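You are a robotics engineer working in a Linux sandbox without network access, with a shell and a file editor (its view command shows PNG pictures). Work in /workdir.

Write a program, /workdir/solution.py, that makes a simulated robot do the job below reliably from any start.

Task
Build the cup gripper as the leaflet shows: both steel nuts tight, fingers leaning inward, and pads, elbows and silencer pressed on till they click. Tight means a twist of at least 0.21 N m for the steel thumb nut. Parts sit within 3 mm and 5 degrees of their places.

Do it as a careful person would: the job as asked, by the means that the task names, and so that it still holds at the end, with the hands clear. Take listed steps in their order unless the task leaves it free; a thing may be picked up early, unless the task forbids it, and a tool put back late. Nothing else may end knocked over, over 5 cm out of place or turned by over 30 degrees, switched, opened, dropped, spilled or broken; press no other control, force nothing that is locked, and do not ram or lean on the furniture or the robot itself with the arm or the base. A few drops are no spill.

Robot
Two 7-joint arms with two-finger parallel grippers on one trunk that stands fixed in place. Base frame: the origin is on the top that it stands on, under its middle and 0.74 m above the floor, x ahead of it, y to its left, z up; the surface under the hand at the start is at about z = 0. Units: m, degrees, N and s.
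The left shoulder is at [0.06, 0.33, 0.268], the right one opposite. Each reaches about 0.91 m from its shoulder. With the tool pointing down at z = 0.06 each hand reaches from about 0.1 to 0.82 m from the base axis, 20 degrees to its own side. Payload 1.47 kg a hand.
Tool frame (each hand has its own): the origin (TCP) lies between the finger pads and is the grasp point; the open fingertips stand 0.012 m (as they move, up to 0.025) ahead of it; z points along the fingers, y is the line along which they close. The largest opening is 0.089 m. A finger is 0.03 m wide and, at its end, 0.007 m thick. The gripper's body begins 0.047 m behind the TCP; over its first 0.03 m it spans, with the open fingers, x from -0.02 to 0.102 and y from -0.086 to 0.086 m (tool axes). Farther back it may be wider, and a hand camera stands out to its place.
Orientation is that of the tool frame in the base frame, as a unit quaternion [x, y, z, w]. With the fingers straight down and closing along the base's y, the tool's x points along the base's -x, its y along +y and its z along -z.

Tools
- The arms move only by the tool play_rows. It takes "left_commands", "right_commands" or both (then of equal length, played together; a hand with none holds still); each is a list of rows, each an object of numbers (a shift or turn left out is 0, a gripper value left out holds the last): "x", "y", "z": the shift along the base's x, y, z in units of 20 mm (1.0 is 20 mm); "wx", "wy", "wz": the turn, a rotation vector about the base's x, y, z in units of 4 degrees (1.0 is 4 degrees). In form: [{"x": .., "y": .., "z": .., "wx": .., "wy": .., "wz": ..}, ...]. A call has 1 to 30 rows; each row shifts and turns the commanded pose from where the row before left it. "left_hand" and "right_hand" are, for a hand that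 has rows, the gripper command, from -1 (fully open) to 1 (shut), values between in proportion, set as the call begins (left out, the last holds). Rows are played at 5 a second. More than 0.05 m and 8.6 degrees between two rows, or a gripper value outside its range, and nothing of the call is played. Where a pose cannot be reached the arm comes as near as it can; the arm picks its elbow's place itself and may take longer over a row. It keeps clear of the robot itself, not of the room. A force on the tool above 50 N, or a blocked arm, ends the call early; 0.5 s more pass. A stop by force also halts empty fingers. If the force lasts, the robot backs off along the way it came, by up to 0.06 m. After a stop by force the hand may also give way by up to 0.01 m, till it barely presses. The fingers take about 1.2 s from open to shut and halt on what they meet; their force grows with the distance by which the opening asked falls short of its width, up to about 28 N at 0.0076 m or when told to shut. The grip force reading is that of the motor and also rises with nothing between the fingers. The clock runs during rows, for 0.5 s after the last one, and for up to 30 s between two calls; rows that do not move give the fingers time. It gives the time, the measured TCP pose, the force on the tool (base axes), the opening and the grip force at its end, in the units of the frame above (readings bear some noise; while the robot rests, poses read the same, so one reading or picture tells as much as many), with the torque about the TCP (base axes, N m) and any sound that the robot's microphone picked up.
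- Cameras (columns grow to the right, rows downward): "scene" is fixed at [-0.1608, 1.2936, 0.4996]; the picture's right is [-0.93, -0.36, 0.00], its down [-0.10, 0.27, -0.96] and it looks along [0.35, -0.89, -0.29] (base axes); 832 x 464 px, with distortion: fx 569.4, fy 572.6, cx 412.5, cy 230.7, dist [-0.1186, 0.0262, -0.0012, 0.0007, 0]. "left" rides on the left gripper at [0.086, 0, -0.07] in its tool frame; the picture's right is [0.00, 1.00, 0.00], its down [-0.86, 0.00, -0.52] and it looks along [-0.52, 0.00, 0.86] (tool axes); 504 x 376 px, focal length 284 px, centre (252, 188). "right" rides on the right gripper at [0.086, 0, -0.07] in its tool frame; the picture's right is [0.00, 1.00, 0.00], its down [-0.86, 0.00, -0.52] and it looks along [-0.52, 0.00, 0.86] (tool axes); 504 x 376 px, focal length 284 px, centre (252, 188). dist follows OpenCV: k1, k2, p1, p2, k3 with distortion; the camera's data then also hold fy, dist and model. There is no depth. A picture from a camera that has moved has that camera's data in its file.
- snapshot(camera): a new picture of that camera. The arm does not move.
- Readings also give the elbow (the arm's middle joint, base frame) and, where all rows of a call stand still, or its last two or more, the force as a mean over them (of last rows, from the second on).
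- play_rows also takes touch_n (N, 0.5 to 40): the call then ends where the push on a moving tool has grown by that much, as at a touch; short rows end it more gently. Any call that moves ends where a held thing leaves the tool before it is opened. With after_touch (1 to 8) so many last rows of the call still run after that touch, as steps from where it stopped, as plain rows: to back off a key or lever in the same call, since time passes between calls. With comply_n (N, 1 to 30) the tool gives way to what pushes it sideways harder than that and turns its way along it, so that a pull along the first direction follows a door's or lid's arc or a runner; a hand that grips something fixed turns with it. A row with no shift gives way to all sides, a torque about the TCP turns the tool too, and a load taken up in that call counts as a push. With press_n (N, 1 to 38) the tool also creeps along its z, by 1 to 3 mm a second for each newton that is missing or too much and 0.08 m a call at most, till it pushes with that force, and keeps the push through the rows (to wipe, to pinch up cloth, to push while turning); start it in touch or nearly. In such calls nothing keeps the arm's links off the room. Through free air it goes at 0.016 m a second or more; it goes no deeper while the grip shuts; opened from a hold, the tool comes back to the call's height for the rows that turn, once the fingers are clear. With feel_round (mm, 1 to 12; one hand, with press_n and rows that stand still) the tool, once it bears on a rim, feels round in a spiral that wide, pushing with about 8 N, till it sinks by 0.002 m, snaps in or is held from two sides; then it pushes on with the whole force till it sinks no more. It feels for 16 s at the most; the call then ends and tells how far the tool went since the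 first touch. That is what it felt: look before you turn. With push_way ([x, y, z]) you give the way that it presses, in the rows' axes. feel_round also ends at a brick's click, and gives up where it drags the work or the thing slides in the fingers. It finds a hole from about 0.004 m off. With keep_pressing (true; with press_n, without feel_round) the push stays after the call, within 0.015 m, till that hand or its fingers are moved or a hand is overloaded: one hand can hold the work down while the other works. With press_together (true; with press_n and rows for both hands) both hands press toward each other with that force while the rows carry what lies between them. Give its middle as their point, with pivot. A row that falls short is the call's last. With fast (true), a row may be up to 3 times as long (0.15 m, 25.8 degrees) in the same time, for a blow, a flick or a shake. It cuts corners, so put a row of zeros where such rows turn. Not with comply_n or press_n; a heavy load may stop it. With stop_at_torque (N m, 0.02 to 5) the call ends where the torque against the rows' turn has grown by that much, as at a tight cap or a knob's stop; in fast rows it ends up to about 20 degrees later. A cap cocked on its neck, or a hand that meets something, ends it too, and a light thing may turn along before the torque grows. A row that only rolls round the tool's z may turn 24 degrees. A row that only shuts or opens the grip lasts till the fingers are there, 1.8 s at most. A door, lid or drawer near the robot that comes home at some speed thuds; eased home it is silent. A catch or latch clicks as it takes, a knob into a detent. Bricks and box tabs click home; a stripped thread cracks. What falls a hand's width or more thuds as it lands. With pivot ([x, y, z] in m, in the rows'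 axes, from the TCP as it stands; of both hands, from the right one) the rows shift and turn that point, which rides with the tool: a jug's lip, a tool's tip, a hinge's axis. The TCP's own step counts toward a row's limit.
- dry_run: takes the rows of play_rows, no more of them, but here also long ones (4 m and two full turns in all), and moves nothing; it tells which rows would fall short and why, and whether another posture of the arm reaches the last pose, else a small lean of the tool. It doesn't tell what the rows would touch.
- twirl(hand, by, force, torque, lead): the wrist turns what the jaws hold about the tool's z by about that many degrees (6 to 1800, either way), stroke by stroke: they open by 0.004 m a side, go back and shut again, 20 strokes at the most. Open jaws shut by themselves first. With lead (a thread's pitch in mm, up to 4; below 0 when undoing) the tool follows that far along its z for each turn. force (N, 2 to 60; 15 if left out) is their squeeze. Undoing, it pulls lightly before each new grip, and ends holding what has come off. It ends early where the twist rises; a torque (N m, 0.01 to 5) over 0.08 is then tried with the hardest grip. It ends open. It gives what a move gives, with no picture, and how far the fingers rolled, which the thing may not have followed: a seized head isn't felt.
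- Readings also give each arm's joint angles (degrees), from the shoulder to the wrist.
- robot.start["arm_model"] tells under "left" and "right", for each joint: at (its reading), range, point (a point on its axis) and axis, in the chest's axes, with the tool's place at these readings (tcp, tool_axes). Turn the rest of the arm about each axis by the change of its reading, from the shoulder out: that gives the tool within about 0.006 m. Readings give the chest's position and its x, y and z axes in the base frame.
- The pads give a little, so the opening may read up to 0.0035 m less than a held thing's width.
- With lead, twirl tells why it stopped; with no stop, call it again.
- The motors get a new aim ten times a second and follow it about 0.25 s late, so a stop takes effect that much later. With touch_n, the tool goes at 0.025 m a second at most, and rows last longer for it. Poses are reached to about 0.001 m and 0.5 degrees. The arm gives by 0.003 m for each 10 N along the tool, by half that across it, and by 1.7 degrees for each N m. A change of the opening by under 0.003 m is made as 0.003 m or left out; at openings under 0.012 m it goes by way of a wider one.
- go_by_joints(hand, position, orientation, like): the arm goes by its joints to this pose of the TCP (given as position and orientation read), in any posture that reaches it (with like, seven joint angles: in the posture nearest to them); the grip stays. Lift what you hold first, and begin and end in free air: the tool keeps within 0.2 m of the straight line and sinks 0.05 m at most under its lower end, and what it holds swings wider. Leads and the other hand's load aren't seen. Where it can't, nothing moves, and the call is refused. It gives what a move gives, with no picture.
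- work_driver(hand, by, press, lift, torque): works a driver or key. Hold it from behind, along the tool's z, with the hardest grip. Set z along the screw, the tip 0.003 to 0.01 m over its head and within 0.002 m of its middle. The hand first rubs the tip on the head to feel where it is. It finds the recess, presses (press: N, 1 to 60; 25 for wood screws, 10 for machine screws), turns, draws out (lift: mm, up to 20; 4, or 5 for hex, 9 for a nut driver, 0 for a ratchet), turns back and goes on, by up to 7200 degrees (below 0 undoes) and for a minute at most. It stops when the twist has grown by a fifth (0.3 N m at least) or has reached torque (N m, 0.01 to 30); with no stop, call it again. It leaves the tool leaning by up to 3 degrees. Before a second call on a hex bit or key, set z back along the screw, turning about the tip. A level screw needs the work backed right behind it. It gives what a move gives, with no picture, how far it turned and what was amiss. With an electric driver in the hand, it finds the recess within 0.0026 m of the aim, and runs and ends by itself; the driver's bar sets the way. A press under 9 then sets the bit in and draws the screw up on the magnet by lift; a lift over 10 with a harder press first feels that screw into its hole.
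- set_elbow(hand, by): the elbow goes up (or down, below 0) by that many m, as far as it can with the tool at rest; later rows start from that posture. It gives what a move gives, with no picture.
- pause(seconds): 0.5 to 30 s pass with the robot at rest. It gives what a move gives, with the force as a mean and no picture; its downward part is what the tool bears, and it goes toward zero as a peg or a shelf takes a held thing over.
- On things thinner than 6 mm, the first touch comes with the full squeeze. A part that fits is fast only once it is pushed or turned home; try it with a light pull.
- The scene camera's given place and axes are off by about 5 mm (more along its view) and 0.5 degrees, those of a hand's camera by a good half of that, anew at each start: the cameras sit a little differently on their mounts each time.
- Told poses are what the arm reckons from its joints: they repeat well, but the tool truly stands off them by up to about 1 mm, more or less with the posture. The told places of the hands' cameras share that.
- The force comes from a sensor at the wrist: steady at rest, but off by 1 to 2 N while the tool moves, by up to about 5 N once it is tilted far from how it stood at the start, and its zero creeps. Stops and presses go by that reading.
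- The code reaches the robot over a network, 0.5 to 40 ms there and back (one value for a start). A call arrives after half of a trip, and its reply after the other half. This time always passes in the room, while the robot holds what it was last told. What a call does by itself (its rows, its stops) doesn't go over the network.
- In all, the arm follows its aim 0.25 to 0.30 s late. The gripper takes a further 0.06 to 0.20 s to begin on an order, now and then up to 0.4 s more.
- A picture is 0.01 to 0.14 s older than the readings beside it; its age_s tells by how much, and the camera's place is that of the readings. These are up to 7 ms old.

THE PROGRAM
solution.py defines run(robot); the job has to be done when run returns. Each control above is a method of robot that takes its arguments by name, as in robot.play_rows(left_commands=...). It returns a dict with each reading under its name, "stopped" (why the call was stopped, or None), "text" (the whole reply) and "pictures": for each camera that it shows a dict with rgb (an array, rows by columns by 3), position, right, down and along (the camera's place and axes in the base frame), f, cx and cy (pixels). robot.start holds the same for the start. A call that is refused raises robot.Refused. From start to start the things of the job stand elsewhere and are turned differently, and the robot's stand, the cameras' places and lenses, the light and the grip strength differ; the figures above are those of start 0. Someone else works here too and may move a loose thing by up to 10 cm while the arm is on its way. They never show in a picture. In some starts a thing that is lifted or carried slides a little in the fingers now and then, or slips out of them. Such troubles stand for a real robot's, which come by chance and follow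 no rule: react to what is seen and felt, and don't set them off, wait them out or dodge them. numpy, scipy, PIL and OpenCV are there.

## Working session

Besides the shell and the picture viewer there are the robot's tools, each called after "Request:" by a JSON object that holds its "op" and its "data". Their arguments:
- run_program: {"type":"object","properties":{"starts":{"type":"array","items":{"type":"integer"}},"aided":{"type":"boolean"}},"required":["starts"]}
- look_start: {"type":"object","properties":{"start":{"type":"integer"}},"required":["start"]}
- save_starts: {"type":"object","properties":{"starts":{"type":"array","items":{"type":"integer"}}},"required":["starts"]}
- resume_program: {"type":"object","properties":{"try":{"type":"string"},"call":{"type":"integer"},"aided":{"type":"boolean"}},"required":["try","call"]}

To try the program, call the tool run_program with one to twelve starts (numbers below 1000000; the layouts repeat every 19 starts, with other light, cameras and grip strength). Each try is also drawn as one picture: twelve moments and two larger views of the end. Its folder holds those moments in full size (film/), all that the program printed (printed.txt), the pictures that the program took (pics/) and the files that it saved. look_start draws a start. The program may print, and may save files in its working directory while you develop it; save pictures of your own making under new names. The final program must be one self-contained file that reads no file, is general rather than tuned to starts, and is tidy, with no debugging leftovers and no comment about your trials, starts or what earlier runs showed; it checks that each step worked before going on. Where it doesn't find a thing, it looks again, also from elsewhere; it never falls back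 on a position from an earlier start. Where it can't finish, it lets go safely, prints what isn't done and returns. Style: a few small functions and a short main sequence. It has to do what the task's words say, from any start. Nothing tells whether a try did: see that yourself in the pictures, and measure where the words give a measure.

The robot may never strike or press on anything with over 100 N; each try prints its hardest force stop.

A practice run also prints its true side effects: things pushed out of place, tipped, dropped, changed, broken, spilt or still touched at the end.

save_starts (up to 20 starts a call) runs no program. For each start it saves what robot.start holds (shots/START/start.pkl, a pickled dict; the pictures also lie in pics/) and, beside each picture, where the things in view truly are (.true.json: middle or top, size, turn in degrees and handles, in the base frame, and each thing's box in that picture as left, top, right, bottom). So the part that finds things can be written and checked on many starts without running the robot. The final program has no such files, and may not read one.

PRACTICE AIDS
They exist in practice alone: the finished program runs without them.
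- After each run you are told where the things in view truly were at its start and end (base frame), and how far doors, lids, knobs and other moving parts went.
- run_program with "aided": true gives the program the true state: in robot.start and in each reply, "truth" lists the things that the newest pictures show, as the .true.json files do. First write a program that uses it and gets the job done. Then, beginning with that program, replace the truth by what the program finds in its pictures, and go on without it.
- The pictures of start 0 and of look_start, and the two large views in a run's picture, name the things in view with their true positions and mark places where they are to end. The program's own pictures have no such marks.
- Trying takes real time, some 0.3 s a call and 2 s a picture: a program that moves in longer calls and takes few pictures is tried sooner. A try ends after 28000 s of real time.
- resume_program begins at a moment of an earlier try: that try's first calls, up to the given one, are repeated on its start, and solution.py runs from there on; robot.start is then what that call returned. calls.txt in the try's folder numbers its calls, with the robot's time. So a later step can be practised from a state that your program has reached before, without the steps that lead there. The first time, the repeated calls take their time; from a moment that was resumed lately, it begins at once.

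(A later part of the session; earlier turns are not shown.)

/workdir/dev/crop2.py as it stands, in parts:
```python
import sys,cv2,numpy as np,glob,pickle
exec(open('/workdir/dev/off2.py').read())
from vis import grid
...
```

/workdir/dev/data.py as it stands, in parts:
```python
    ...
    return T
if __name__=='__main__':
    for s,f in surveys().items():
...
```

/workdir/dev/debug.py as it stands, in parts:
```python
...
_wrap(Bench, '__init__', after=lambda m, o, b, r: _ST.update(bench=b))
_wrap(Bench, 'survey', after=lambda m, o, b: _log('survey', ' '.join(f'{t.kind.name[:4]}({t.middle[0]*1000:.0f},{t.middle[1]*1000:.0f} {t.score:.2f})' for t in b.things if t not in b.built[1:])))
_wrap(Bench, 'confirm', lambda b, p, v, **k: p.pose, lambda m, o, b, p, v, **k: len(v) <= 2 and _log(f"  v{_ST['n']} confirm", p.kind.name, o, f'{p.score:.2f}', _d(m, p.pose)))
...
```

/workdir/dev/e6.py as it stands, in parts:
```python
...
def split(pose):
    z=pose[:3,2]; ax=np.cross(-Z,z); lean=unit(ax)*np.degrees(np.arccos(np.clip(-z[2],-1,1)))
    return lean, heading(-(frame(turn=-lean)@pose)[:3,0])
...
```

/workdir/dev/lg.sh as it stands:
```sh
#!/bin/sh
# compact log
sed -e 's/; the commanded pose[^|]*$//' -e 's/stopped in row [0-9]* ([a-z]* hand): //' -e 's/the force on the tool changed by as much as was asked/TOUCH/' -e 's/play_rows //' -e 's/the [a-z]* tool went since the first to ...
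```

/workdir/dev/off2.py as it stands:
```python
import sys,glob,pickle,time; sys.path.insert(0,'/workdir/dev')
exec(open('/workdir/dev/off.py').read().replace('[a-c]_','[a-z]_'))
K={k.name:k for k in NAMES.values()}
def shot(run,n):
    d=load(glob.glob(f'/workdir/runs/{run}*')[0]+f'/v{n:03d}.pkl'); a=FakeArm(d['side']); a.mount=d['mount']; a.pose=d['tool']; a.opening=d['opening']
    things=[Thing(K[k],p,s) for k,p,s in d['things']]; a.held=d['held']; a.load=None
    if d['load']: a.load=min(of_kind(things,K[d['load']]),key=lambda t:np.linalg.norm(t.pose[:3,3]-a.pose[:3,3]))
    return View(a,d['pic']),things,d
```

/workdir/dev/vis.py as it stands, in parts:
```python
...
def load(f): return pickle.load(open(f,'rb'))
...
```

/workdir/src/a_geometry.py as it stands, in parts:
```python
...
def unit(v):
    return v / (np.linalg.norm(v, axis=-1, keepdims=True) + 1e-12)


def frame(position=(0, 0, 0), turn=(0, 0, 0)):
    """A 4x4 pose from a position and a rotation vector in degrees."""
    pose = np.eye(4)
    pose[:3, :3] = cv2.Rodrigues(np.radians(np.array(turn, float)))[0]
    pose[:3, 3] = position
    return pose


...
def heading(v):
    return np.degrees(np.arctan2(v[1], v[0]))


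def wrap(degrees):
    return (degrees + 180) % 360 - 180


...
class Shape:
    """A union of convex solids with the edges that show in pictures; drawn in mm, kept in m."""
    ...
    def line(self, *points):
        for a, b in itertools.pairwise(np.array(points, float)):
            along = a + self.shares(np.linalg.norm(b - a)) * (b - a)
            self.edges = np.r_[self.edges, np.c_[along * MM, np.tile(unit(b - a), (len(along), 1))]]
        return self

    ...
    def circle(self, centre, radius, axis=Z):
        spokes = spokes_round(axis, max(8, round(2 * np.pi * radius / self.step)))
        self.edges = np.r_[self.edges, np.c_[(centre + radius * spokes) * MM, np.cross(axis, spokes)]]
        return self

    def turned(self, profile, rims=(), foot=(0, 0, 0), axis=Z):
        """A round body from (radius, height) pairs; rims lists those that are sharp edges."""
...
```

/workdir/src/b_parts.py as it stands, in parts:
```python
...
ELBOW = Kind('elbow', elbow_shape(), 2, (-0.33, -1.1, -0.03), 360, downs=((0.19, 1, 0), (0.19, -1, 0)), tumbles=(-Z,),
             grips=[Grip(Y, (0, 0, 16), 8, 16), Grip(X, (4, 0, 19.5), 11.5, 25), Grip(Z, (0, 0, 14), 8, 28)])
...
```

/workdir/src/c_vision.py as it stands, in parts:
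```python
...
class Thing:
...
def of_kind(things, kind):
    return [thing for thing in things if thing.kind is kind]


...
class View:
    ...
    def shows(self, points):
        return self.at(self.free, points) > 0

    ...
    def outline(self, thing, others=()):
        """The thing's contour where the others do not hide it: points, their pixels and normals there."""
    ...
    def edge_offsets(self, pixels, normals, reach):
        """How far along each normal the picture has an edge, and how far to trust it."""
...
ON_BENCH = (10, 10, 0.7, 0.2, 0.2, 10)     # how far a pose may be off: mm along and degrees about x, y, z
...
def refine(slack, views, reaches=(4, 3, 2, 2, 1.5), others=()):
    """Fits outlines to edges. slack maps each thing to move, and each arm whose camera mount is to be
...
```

View /workdir/m1.png

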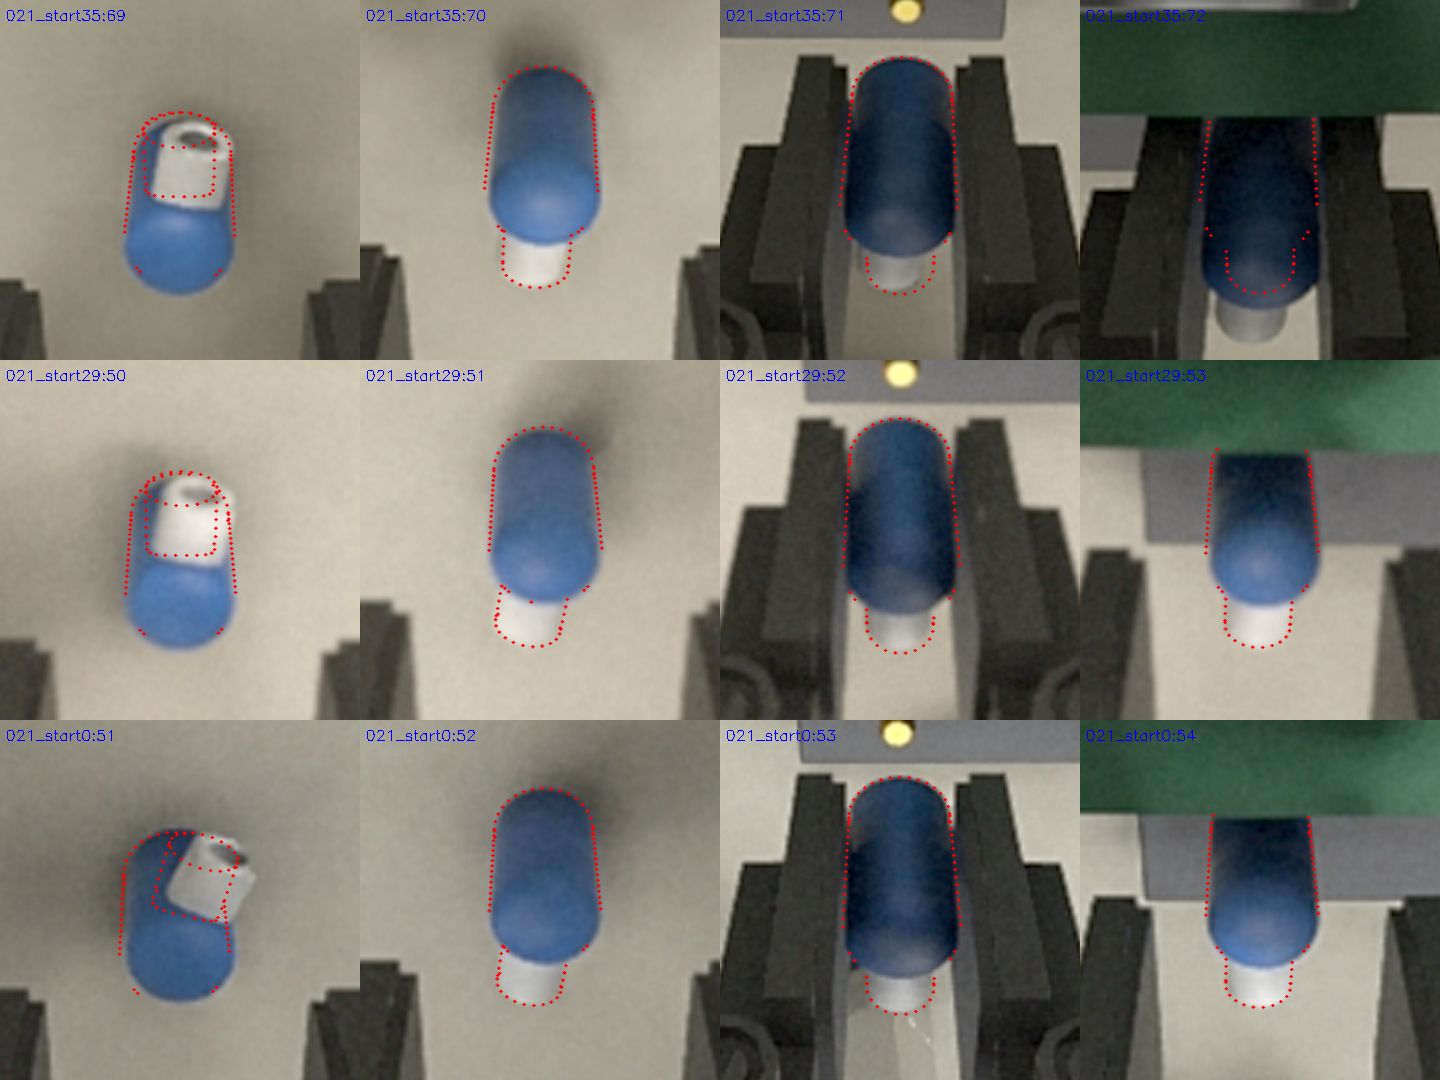

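```bash
cd /workdir && cat > dev/truthlog.py <<'E'
import sys,glob,pickle,numpy as np
# truthlog.py RUN_startS name-part ... : prints the truth of matching things when it changes
d=glob.glob(f'/workdir/runs/{sys.argv[1]}*')[0]; last=None
for f in sorted(glob.glob(d+'/v*.pkl')):
    p=pickle.load(open(f,'rb')); T=p['truth'] or []
    row=[(t['name'].split()[-1],*[round(c*1000,1) for c in t['centre']],t['yaw']) for t in T if any(k in t['name'] for k in sys.argv[2:]) and t['centre'][2]>0.028]
    if row and row!=last: print(f[-8:-4],p['load'],row); last=row
E
python dev/truthlog.py 021_start0 jaw "cup fi" housing piston | cut -c1-330 | sed -n 8,60p; dev/lg.sh 021 0 230 | awk '/===== right finger/{p=1} /===== left pad/{p=0} p' | grep -v "ELBOW\|housing"
```

```text
v024 None [('piston', 307.0, 185.0, 30.0, 85.0), ('finger', 395.0, -35.0, 38.0, 47.0), ('jaw', 307.0, 145.0, 45.0, -90.0), ('finger', 150.0, 240.0, 38.0, 120.0), ('housing', 288.0, 185.0, 32.0, -90.0)]
v026 jaw [('piston', 307.0, 185.0, 30.0, 85.0), ('jaw', 308.0, 225.0, 86.0, 90.0), ('finger', 395.0, -35.0, 38.0, 47.0), ('jaw', 307.0, 145.0, 45.0, -90.0), ('finger', 150.0, 240.0, 38.0, 120.0), ('housing', 288.0, 185.0, 32.0, -90.0)]
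v027 None [('piston', 307.0, 185.0, 30.0, 85.0), ('jaw', 307.0, 225.0, 45.0, 90.0), ('finger', 395.0, -35.0, 38.0, 47.0), ('jaw', 307.0, 145.0, 45.0, -90.0), ('finger', 150.0, 240.0, 38.0, 120.0), ('housing', 288.0, 185.0, 32.0, -90.0)]
v034 None [('piston', 307.0, 185.0, 30.0, 85.0), ('finger', 395.0, -35.0, 38.0, 47.0), ('jaw', 307.0, 145.0, 45.0, -90.0), ('finger', 150.0, 240.0, 38.0, 120.0), ('housing', 288.0, 185.0, 32.0, -90.0)]
v035 nut [('piston', 307.0, 185.0, 30.0, 85.0), ('jaw', 307.0, 225.0, 45.0, 90.0), ('finger', 395.0, -35.0, 38.0, 47.0), ('jaw', 307.0, 145.0, 45.0, -90.0), ('finger', 150.0, 240.0, 38.0, 120.0), ('housing', 288.0, 185.0, 32.0, -90.0)]
v037 None [('piston', 307.0, 185.0, 30.0, 85.0), ('jaw', 307.0, 225.0, 45.0, 90.0), ('finger', 395.0, -35.0, 38.0, 47.0), ('jaw', 307.0, 145.0, 45.0, -90.0), ('finger', 150.0, 240.0, 38.0, 120.0)]
v038 None [('piston', 307.0, 185.0, 30.0, 85.0), ('jaw', 307.0, 225.0, 45.0, 90.0), ('finger', 395.0, -35.0, 38.0, 47.0), ('jaw', 307.0, 145.0, 45.0, -90.0), ('finger', 150.0, 240.0, 38.0, 120.0), ('housing', 288.0, 185.0, 32.0, -90.0)]
v042 None [('piston', 307.0, 185.0, 30.0, 85.0), ('jaw', 307.0, 225.0, 45.0, 90.0), ('finger', 395.0, -35.0, 38.0, 47.0), ('jaw', 307.0, 145.0, 45.0, -90.0), ('finger', 150.0, 240.0, 38.0, 120.0)]
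v046 None [('piston', 307.0, 185.0, 30.0, 85.0), ('jaw', 307.0, 225.0, 45.0, 90.0), ('finger', 395.0, -35.0, 38.0, 47.0), ('jaw', 307.0, 145.0, 45.0, -90.0), ('finger', 150.0, 240.0, 38.0, 120.0), ('housing', 288.0, 185.0, 32.0, -90.0)]
v050 None [('piston', 307.0, 185.0, 30.0, 85.0), ('finger', 395.0, -35.0, 38.0, 47.0), ('jaw', 307.0, 145.0, 45.0, -90.0), ('finger', 150.0, 240.0, 38.0, 120.0), ('housing', 288.0, 185.0, 32.0, -90.0)]
v053 elbow [('piston', 307.0, 185.0, 30.0, 85.0), ('jaw', 307.0, 225.0, 45.0, 90.0), ('finger', 395.0, -35.0, 38.0, 47.0), ('jaw', 307.0, 145.0, 45.0, -90.0), ('finger', 150.0, 240.0, 38.0, 120.0), ('housing', 288.0, 185.0, 32.0, -90.0)]
v056 finger [('piston', 307.0, 185.0, 30.0, 85.0), ('jaw', 307.0, 225.0, 45.0, 90.0), ('finger', 307.0, 142.0, 130.0, -90.0), ('jaw', 307.0, 145.0, 45.0, -90.0), ('finger', 150.0, 240.0, 38.0, 120.0), ('housing', 288.0, 185.0, 32.0, -90.0)]
v057 None [('piston', 307.0, 185.0, 30.0, 85.0), ('jaw', 307.0, 225.0, 45.0, 90.0), ('finger', 307.0, 143.0, 92.0, -91.0), ('jaw', 307.0, 145.0, 45.0, -90.0), ('finger', 150.0, 240.0, 38.0, 120.0), ('housing', 288.0, 185.0, 32.0, -90.0)]
v059 finger [('piston', 307.0, 185.0, 30.0, 85.0), ('jaw', 307.0, 225.0, 45.0, 90.0), ('finger', 307.0, 143.0, 92.0, -91.0), ('jaw', 307.0, 145.0, 45.0, -90.0), ('finger', 308.0, 228.0, 128.0, 90.0), ('housing', 288.0, 185.0, 32.0, -90.0)]
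v060 finger [('piston', 307.0, 185.0, 30.0, 85.0), ('jaw', 307.0, 225.0, 45.0, 90.0), ('finger', 307.0, 143.0, 92.0, -91.0), ('jaw', 307.0, 145.0, 45.0, -90.0), ('finger', 308.0, 226.0, 104.0, 89.0), ('housing', 288.0, 185.0, 32.0, -90.0)]
v061 finger [('piston', 307.0, 185.0, 30.0, 85.0), ('jaw', 307.0, 225.0, 45.0, 90.0), ('finger', 307.0, 143.0, 92.0, -91.0), ('jaw', 307.0, 145.0, 45.0, -90.0), ('finger', 308.0, 227.0, 103.0, 90.0), ('housing', 288.0, 185.0, 32.0, -90.0)]
v062 None [('piston', 307.0, 185.0, 30.0, 85.0), ('jaw', 307.0, 222.0, 45.0, 90.0), ('finger', 307.0, 143.0, 92.0, -91.0), ('jaw', 307.0, 145.0, 45.0, -90.0), ('finger', 307.0, 225.0, 92.0, 90.0), ('housing', 288.0, 185.0, 32.0, -90.0)]
v063 None [('piston', 307.0, 185.0, 30.0, 85.0), ('jaw', 307.0, 222.0, 45.0, 90.0), ('finger', 307.0, 143.0, 92.0, -91.0), ('jaw', 307.0, 145.0, 45.0, -90.0), ('finger', 307.0, 225.0, 92.0, 90.0)]
v064 pad [('piston', 307.0, 185.0, 30.0, 85.0), ('jaw', 307.0, 222.0, 45.0, 90.0), ('finger', 307.0, 143.0, 92.0, -91.0), ('jaw', 307.0, 145.0, 45.0, -90.0), ('finger', 307.0, 225.0, 92.0, 90.0), ('housing', 288.0, 185.0, 32.0, -90.0)]
v065 None [('piston', 307.0, 185.0, 30.0, 85.0), ('jaw', 307.0, 222.0, 45.0, 90.0), ('finger', 307.0, 142.0, 92.0, -92.0), ('jaw', 307.0, 145.0, 45.0, -90.0), ('finger', 307.0, 225.0, 92.0, 90.0), ('housing', 288.0, 185.0, 32.0, -90.0)]
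v066 None [('piston', 307.0, 185.0, 30.0, 85.0), ('jaw', 307.0, 222.0, 45.0, 90.0), ('finger', 307.0, 142.0, 92.0, -92.0), ('jaw', 307.0, 145.0, 45.0, -90.0), ('finger', 307.0, 225.0, 92.0, 90.0)]
v068 None [('piston', 307.0, 185.0, 30.0, 85.0), ('jaw', 307.0, 222.0, 45.0, 90.0), ('finger', 307.0, 142.0, 92.0, -92.0), ('jaw', 307.0, 145.0, 45.0, -90.0), ('finger', 307.0, 225.0, 92.0, 90.0), ('housing', 288.0, 185.0, 32.0, -90.0)]
v074 None [('piston', 307.0, 185.0, 30.0, 85.0), ('jaw', 307.0, 222.0, 45.0, 90.0), ('finger', 307.0, 142.0, 92.0, -92.0), ('jaw', 307.0, 145.0, 45.0, -90.0), ('finger', 307.0, 225.0, 92.0, 90.0)]
v075 None [('piston', 307.0, 185.0, 30.0, 85.0), ('finger', 307.0, 142.0, 92.0, -92.0), ('jaw', 307.0, 145.0, 45.0, -90.0), ('finger', 307.0, 225.0, 92.0, 90.0)]
v080 None [('piston', 307.0, 185.0, 30.0, 85.0), ('jaw', 307.0, 222.0, 45.0, 90.0), ('finger', 307.0, 142.0, 92.0, -92.0), ('jaw', 307.0, 145.0, 45.0, -90.0), ('finger', 307.0, 225.0, 92.0, 90.0)]
v081 None [('piston', 307.0, 185.0, 30.0, 85.0), ('finger', 307.0, 142.0, 92.0, -92.0), ('jaw', 307.0, 145.0, 45.0, -90.0), ('finger', 307.0, 225.0, 92.0, 90.0)]
v087 None [('piston', 307.0, 185.0, 30.0, 85.0), ('jaw', 307.0, 222.0, 45.0, 90.0), ('finger', 307.0, 142.0, 92.0, -92.0), ('jaw', 307.0, 145.0, 45.0, -90.0), ('finger', 307.0, 225.0, 92.0, 90.0), ('housing', 288.0, 185.0, 32.0, -90.0)]
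v089 None [('piston', 307.0, 185.0, 30.0, 85.0), ('finger', 307.0, 142.0, 92.0, -92.0), ('jaw', 307.0, 145.0, 45.0, -90.0), ('finger', 307.0, 225.0, 92.0, 90.0), ('housing', 288.0, 185.0, 32.0, -90.0)]
v090 None [('piston', 307.0, 185.0, 30.0, 85.0), ('jaw', 307.0, 222.0, 45.0, 90.0), ('finger', 307.0, 142.0, 92.0, -92.0), ('jaw', 307.0, 145.0, 45.0, -90.0), ('finger', 307.0, 225.0, 92.0, 90.0), ('housing', 288.0, 185.0, 32.0, -90.0)]
v093 None [('piston', 307.0, 185.0, 30.0, 85.0), ('finger', 307.0, 142.0, 92.0, -92.0), ('jaw', 307.0, 145.0, 45.0, -90.0), ('finger', 307.0, 225.0, 92.0, 90.0)]
v097 None [('piston', 307.0, 185.0, 30.0, 85.0), ('jaw', 307.0, 222.0, 45.0, 90.0), ('finger', 307.0, 142.0, 92.0, -92.0), ('jaw', 307.0, 145.0, 45.0, -90.0), ('finger', 307.0, 225.0, 92.0, 90.0)]
v098 None [('piston', 307.0, 185.0, 30.0, 85.0), ('finger', 307.0, 142.0, 92.0, -92.0), ('jaw', 307.0, 145.0, 45.0, -90.0), ('finger', 307.0, 225.0, 92.0, 90.0)]
v105 None [('piston', 307.0, 185.0, 30.0, 85.0), ('jaw', 307.0, 222.0, 45.0, 90.0), ('finger', 307.0, 142.0, 92.0, -92.0), ('jaw', 307.0, 145.0, 45.0, -90.0), ('finger', 307.0, 225.0, 92.0, 90.0), ('housing', 288.0, 185.0, 32.0, -90.0)]
v107 None [('piston', 307.0, 185.0, 30.0, 85.0), ('finger', 307.0, 142.0, 92.0, -92.0), ('jaw', 307.0, 145.0, 45.0, -90.0), ('finger', 307.0, 225.0, 92.0, 90.0), ('housing', 288.0, 185.0, 32.0, -90.0)]
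v108 None [('piston', 307.0, 185.0, 30.0, 85.0), ('jaw', 307.0, 222.0, 45.0, 90.0), ('finger', 307.0, 142.0, 92.0, -92.0), ('jaw', 307.0, 145.0, 45.0, -90.0), ('finger', 307.0, 225.0, 92.0, 90.0), ('housing', 288.0, 185.0, 32.0, -90.0)]
v111 None [('piston', 307.0, 185.0, 30.0, 85.0), ('finger', 307.0, 142.0, 92.0, -92.0), ('jaw', 307.0, 145.0, 45.0, -90.0), ('finger', 307.0, 225.0, 92.0, 90.0)]
v115 None [('piston', 307.0, 185.0, 30.0, 85.0), ('jaw', 307.0, 222.0, 45.0, 90.0), ('finger', 307.0, 142.0, 92.0, -92.0), ('jaw', 307.0, 145.0, 45.0, -90.0), ('finger', 307.0, 225.0, 92.0, 90.0)]
v118 None [('piston', 307.0, 185.0, 30.0, 85.0), ('finger', 307.0, 142.0, 92.0, -92.0), ('jaw', 307.0, 145.0, 45.0, -90.0), ('finger', 307.0, 225.0, 92.0, 90.0)]
v123 None [('piston', 307.0, 185.0, 30.0, 85.0), ('jaw', 307.0, 222.0, 45.0, 90.0), ('finger', 307.0, 142.0, 92.0, -92.0), ('jaw', 307.0, 145.0, 45.0, -90.0), ('finger', 307.0, 225.0, 92.0, 90.0), ('housing', 288.0, 185.0, 32.0, -90.0)]
v125 None [('piston', 307.0, 185.0, 30.0, 85.0), ('finger', 307.0, 142.0, 92.0, -92.0), ('jaw', 307.0, 145.0, 45.0, -90.0), ('finger', 307.0, 225.0, 92.0, 90.0), ('housing', 288.0, 185.0, 32.0, -90.0)]
v126 None [('piston', 307.0, 185.0, 30.0, 85.0), ('jaw', 307.0, 222.0, 45.0, 90.0), ('finger', 307.0, 142.0, 92.0, -92.0), ('jaw', 307.0, 145.0, 45.0, -90.0), ('finger', 307.0, 225.0, 92.0, 90.0), ('housing', 288.0, 185.0, 32.0, -90.0)]
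v129 None [('piston', 307.0, 185.0, 30.0, 85.0), ('finger', 307.0, 142.0, 92.0, -92.0), ('jaw', 307.0, 145.0, 45.0, -90.0), ('finger', 307.0, 225.0, 92.0, 90.0)]
v135 None [('piston', 307.0, 185.0, 30.0, 85.0), ('jaw', 307.0, 222.0, 45.0, 90.0), ('finger', 307.0, 142.0, 92.0, -92.0), ('jaw', 307.0, 145.0, 45.0, -90.0), ('finger', 307.0, 225.0, 92.0, 90.0)]
v136 None [('piston', 307.0, 185.0, 30.0, 85.0), ('finger', 307.0, 142.0, 92.0, -92.0), ('jaw', 307.0, 145.0, 45.0, -90.0), ('finger', 307.0, 225.0, 92.0, 90.0)]
v141 None [('piston', 307.0, 185.0, 30.0, 85.0), ('jaw', 307.0, 222.0, 45.0, 90.0), ('finger', 307.0, 142.0, 92.0, -92.0), ('jaw', 307.0, 145.0, 45.0, -90.0), ('finger', 307.0, 225.0, 92.0, 90.0), ('housing', 288.0, 185.0, 32.0, -90.0)]
v143 None [('piston', 307.0, 185.0, 30.0, 85.0), ('finger', 307.0, 142.0, 92.0, -92.0), ('jaw', 307.0, 145.0, 45.0, -90.0), ('finger', 307.0, 225.0, 92.0, 90.0), ('housing', 288.0, 185.0, 32.0, -90.0)]
v144 None [('piston', 307.0, 185.0, 30.0, 85.0), ('jaw', 307.0, 222.0, 45.0, 90.0), ('finger', 307.0, 142.0, 92.0, -92.0), ('jaw', 307.0, 145.0, 45.0, -90.0), ('finger', 307.0, 225.0, 92.0, 90.0), ('housing', 288.0, 185.0, 32.0, -90.0)]
v147 None [('piston', 307.0, 185.0, 30.0, 85.0), ('finger', 307.0, 142.0, 92.0, -92.0), ('jaw', 307.0, 145.0, 45.0, -90.0), ('finger', 307.0, 225.0, 92.0, 90.0)]
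v151 None [('piston', 307.0, 185.0, 30.0, 85.0), ('jaw', 307.0, 222.0, 45.0, 90.0), ('finger', 307.0, 142.0, 92.0, -92.0), ('jaw', 307.0, 145.0, 45.0, -90.0), ('finger', 307.0, 225.0, 92.0, 90.0)]
v152 None [('piston', 307.0, 185.0, 30.0, 85.0), ('finger', 307.0, 142.0, 92.0, -92.0), ('jaw', 307.0, 145.0, 45.0, -90.0), ('finger', 307.0, 225.0, 92.0, 90.0)]
v159 None [('piston', 307.0, 185.0, 30.0, 85.0), ('jaw', 307.0, 222.0, 45.0, 90.0), ('finger', 307.0, 142.0, 92.0, -92.0), ('jaw', 307.0, 145.0, 45.0, -90.0), ('finger', 307.0, 225.0, 92.0, 90.0), ('housing', 288.0, 185.0, 32.0, -90.0)]
v161 None [('piston', 307.0, 185.0, 30.0, 85.0), ('finger', 307.0, 142.0, 92.0, -92.0), ('jaw', 307.0, 145.0, 45.0, -90.0), ('finger', 307.0, 225.0, 92.0, 90.0), ('housing', 288.0, 185.0, 32.0, -90.0)]
v162 None [('piston', 307.0, 185.0, 30.0, 85.0), ('jaw', 307.0, 222.0, 45.0, 90.0), ('finger', 307.0, 142.0, 92.0, -92.0), ('jaw', 307.0, 145.0, 45.0, -90.0), ('finger', 307.0, 225.0, 92.0, 90.0), ('housing', 288.0, 185.0, 32.0, -90.0)]
[1098.5 c456] ===== right finger
[1109.2 c460] move finger [395.5 -35. 37.7] left FINAL w22 pitch 0 skew 0 cost 0.1 pick [496.1 -47.9 62.8 94.3 0. 0. ] place [308.2 -36.6 118.7 -53.4 0.1 0. ] 0s 2 dry
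[1119.9 c465] v55 confirm finger True 0.66 [ 0.5 0.6 -0.2] [-0. 0. 0.5]
[1128.7 c472] picked True opening 21.8 [ 160 -45 -102 117 -51 63 130] drift 105
[1134.1 c474] v56 load 0.50 [ 0. 0. -0.] [-0. 0. 0.]
[1134.1 c474] seat [307.2 140.6 55.4] parent 0.53
[1140.2 c479] {'touch_n': 4} pos [306.8 147. 117.1] F [1.1, 0.2, 1.0] open 0.0218 | TOUCH
[1140.2 c479] is_on True [-0.2 0.2 -1.5]
[1142.1 c481] release [-0.2 -0.1 0.4] [115 -77 -71 152 -67 87 -2] drift 69
[1145.3 c485] done True right finger 0.45 [ 0.4 -1.4 1.1] yaw -0.1
[1145.3 c485] ===== left finger
[1153.4 c489] move finger [149.7 240.5 38. ] right FINAL w16 pitch 0 skew 0 cost 6.2 pick [570.9 80.5 75.1 -49.6 0. 0. ] place [603.9 65.8 130.2 -66.1 -0. 0.2] 0s 2 dry
[1166.5 c494] v58 confirm finger True 0.73 [ 0.5 -0.4 -0.1] [ 0. -0. -1.7]
[1175.3 c501] picked True opening 18.1 [ 58 28 26 101 -14 55 61] drift 8
[1178.3 c503] v59 load 0.33 [0. 0. 0.1] [0. 0. 0.]
[1178.3 c503] seat [307.3 229. 55.4] parent 0.56
[1184.0 c508] {'touch_n': 4} pos [307.8 219. 141.3] F [0.3, 0.6, 0.2] open 0.0181 | TOUCH
[1184.0 c509] v60 load 0.28 [0. 0. 0.] [0. 0. 0.]
[1184.0 c509] is_on False [ 0.3 0.2 10.8]
[1185.7 c510] {'press_n': 9} pos [308.2 220.1 141. ] F [-0.6, -1.9, 8.4] open 0.0181 | 
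[1185.7 c511] v61 load 0.28 [0. 0. 0.] [0. 0. 0.]
[1185.7 c511] is_on False [ 0.8 1.7 10.6]
[1188.9 c512] {'press_n': 9, 'feel_round': 3} pos [307.2 219.8 130.1] F [0.0, 0.1, 0.6] open 0.0181 | went [-0.0013, -0.0007, -0.0108] / it sank and bears again, or is held from two sides
[1188.9 c512] is_on True [ 0.1 1.4 -0.3]
[1190.8 c514] release [-0.2 0.2 1.3] [ 52 31 17 93 -10 57 72] drift 6
[1194.3 c518] done True left finger 0.17 [-0.5 -1.3 -0.5] yaw -0.7
[1194.3 c518] ===== right pad
[1194.3 c520] move pad [ 449.6 -154.8 12.1] right FINAL w22 pitch 0 skew 0 cost 1.0 pick [427.2 24.2 32.8 -24.7 0. 0. ] place [539.2 62.7 146.1 -3.2 0. -0.1] 0s 2 dry
[1201.1 c524] v63 confirm pad True 0.54 [-0.2 -0.1 -0.5] [-0. 0. -0.]
[1209.8 c531] picked True opening 19.6 [ 19 6 5 137 -1 36 25] drift 13
[1214.0 c533] v64 load 0.18 [-0. 0. -0.8] [ 0. -0. -0.]
[1214.0 c533] seat [307.5 151.1 112.7] parent 0.66
[1220.6 c538] {'touch_n': 4} pos [308. 152.3 146.2] F [-0.2, 0.1, 0.5] open 0.0215 | TOUCH
[1220.6 c538] is_on True [0.3 0.8 0.6]
[1222.0 c539] {'press_n': 10} pos [307.9 154.1 145.9] F [-1.0, -1.2, 10.2] open 0.0215 | 
[1223.3 c540] {'press_n': 15} pos [308.5 154.6 145. ] F [-1.7, -1.7, 13.5] open 0.0215 | heard: snap
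[1225.2 c542] release [ 0.5 -0.7 -0.2] [ 40 19 25 108 -10 54 10] drift 15
[1228.9 c546] done True right pad 0.57 [ 1. -0.8 -0.9] 
```

```bash
cd /workdir && cat > dev/fit7.py <<'E'
exec(open('/workdir/dev/off2.py').read())
from scipy.optimize import minimize
def shape(p):
    oz,orr,ol,dr,dz,R=p
    s=Shape(1.5).turned([(R,0),(R,23.5),(dr,dz),(4,28.3)],[0,2]).circle((0,0,0),3.1)
    seam=[(np.sqrt(R*R-(orr*np.sin(a))**2),orr*np.sin(a),oz+orr*np.cos(a)) for a in np.arange(21)*np.pi/10]
    return s.line(*seam).turned([(orr,6),(orr,ol)],[1],(0,0,oz),X)
sets=[('021_start35',69,70),('021_start29',50,51),('021_start0',51,52),('021_start35',76,77),('021_start29',44,45),('021_start0',45,46),('017_start34',81),('017_start34',82),('018_start22',83),('018_start22',107),('018_start0',66)]
data=[]
for run,*ns in sets:
    vs=[shot(run,n) for n in ns]; v,things,d=vs[-1]
    t=min(of_kind(things,ELBOW),key=lambda t:np.linalg.norm(t.middle-v.tool[:3,3]))
    tr=min([q for q in d['truth'] or [] if 'elbow' in q['name']],key=lambda q:np.linalg.norm(q['centre']-t.middle),default=None)
    data.append((run,[x[0] for x in vs],t.pose,tr))
def resid(p,show=False):
    ELBOW.shape=shape(p); tot=0
    for run,views,pose,tr in data:
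        t=Thing(ELBOW,pose)
        if pose[2,2]>0.9 and tr: t.pose=frame(pose[:3,3],(tr['yaw']-90)*Z)
        refine({t:ON_BENCH},views,(3,2,1.5))
        for v in views:
            pts,px,n=v.outline(t); k=v.shows(pts); off,trust=v.edge_offsets(px[k],unit(n[k]),2.5); L=np.linalg.norm(n[k],axis=1)
            tot+=(trust*L*np.exp(-off**2/0.8)).sum()/L.sum()
        if show: print(run,f'{t.score:.2f}',f'z {t.pose[2,3]*1000:.1f} yaw {wrap(heading(t.pose[:3,0])+90):.1f}',tr and tr['yaw'])
    return -tot
if __name__=='__main__':
    p=np.array([19.5,5,16,6.8,26.5,8.]); best=resid(p,True); print(best)
    for it in range(3):
        for i in range(6):
            for d in (0.6,-0.6,0.25,-0.25):
                q=p.copy(); q[i]+=d; r=resid(q)
                if r<best: best,p=r,q
        print(p,best)
    resid(p,True)
E
export OMP_NUM_THREADS=1 OPENBLAS_NUM_THREADS=1; time python dev/fit7.py; grep -h "snap" runs/0{17,18,21}*/log.txt | sed 's/.*press_n.: \([0-9]*\).*F \(\[[^]]*\]\) open \([0-9.]*\).*/\3 \1 \2/' | sort | tr '\n' ';'
```

```text
021_start35 0.42 z 0.5 yaw -99.3 -100.0
021_start29 0.33 z -0.0 yaw -39.0 -40.0
021_start0 0.42 z 0.1 yaw -38.5 -40.0
021_start35 0.43 z 0.4 yaw -98.1 -99.0
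021_start29 0.49 z 0.6 yaw -98.5 -99.0
021_start0 0.44 z 0.1 yaw -100.5 -100.0
017_start34 0.60 z 7.7 yaw 104.2 7.0
017_start34 0.58 z 8.0 yaw 28.5 -68.0
018_start22 0.41 z 7.4 yaw 61.2 -35.0
018_start22 0.45 z 6.8 yaw 25.9 -72.0
018_start0 0.50 z 7.6 yaw -93.0 171.0
-7.863807503090224
[20.1   5.   15.65  6.55 26.5   7.65] -9.858032588429927
[19.85  5.   15.65  6.55 26.5   7.65] -9.956626164737301
[19.85  5.   15.65  6.55 26.5   7.65] -9.956626164737301
021_start35 0.59 z 0.7 yaw -100.0 -100.0
021_start29 0.51 z 0.0 yaw -39.5 -40.0
021_start0 0.57 z 0.1 yaw -39.1 -40.0
021_start35 0.60 z 0.5 yaw -98.7 -99.0
021_start29 0.61 z 0.6 yaw -98.9 -99.0
021_start0 0.54 z 0.2 yaw -100.3 -100.0
017_start34 0.54 z 7.9 yaw 104.9 7.0
017_start34 0.56 z 8.1 yaw 29.7 -68.0
018_start22 0.60 z 7.5 yaw 62.6 -35.0
018_start22 0.63 z 7.4 yaw 26.3 -72.0
018_start0 0.73 z 7.7 yaw -91.4 171.0
0.0155 19 [-3.5, 9.0, 19.6];0.0157 19 [-1.7, 6.0, 17.0];0.0158 19 [-0.5, 7.2, 16.6];0.0158 23 [-0.9, -8.2, 16.8];0.0158 34 [-3.7, 12.6, 34.1];0.0159 23 [-1.7, 7.5, 18.6];0.0159 23 [-1.7, 7.7, 18.6];0.0159 23 [-1.9, -9.9, 17.6];0.0161 10 [-1.8, 7.8, 14.9];0.0161 15 [-3.2, 6.2, 13.8];0.0161 19 [-3.0, 9.0, 17.8];0.0161 19 [-3.2, 8.2, 18.7];0.0161 20 [-3.8, -8.9, 18.8];0.0161 20 [-5.1, -8.0, 19.1];0.0199 19 [-0.4, 9.1, 19.3];0.0199 19 [-3.1, -7.3, 18.8];0.0199 20 [-4.3, 7.5, 18.9];0.02 19 [-2.8, -9.9, 17.8];0.02 19 [-3.4, -10.2, 18.3];0.02 19 [-4.1, 7.1, 18.1];0.02 20 [-4.5, 7.4, 20.9];0.0201 19 [-2.8, 6.7, 15.9];0.0201 19 [-3.4, 8.1, 18.0];0.0215 15 [-1.3, -4.4, 13.4];0.0215 15 [-1.7, -1.7, 13.5];0.0215 19 [-2.2, 7.2, 18.5];0.0216 15 [-1.8, 1.9, 14.5];0.0216 19 [-1.8, 4.8, 17.1];0.0217 15 [1.1, -3.7, 14.0];0.022 15 [-1.8, -1.9, 14.3];0.022 16 [-4.9, 3.6, 15.2];0.022 20 [-3.7, -7.6, 20.5];[1175.5 c571]     play_rows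 {'touch_n': 4} pos [206.  -12.9  48.2] F [1.6, -2.0, -3.1] open 0.016 | heard: snap / stopped in row 5 (left hand): the force on the tool changed by as much as was asked; the commanded pose now lies on the row's line, as far along as the tool got;
real	0m5.079s
user	0m4.904s
sys	0m0.088s
```

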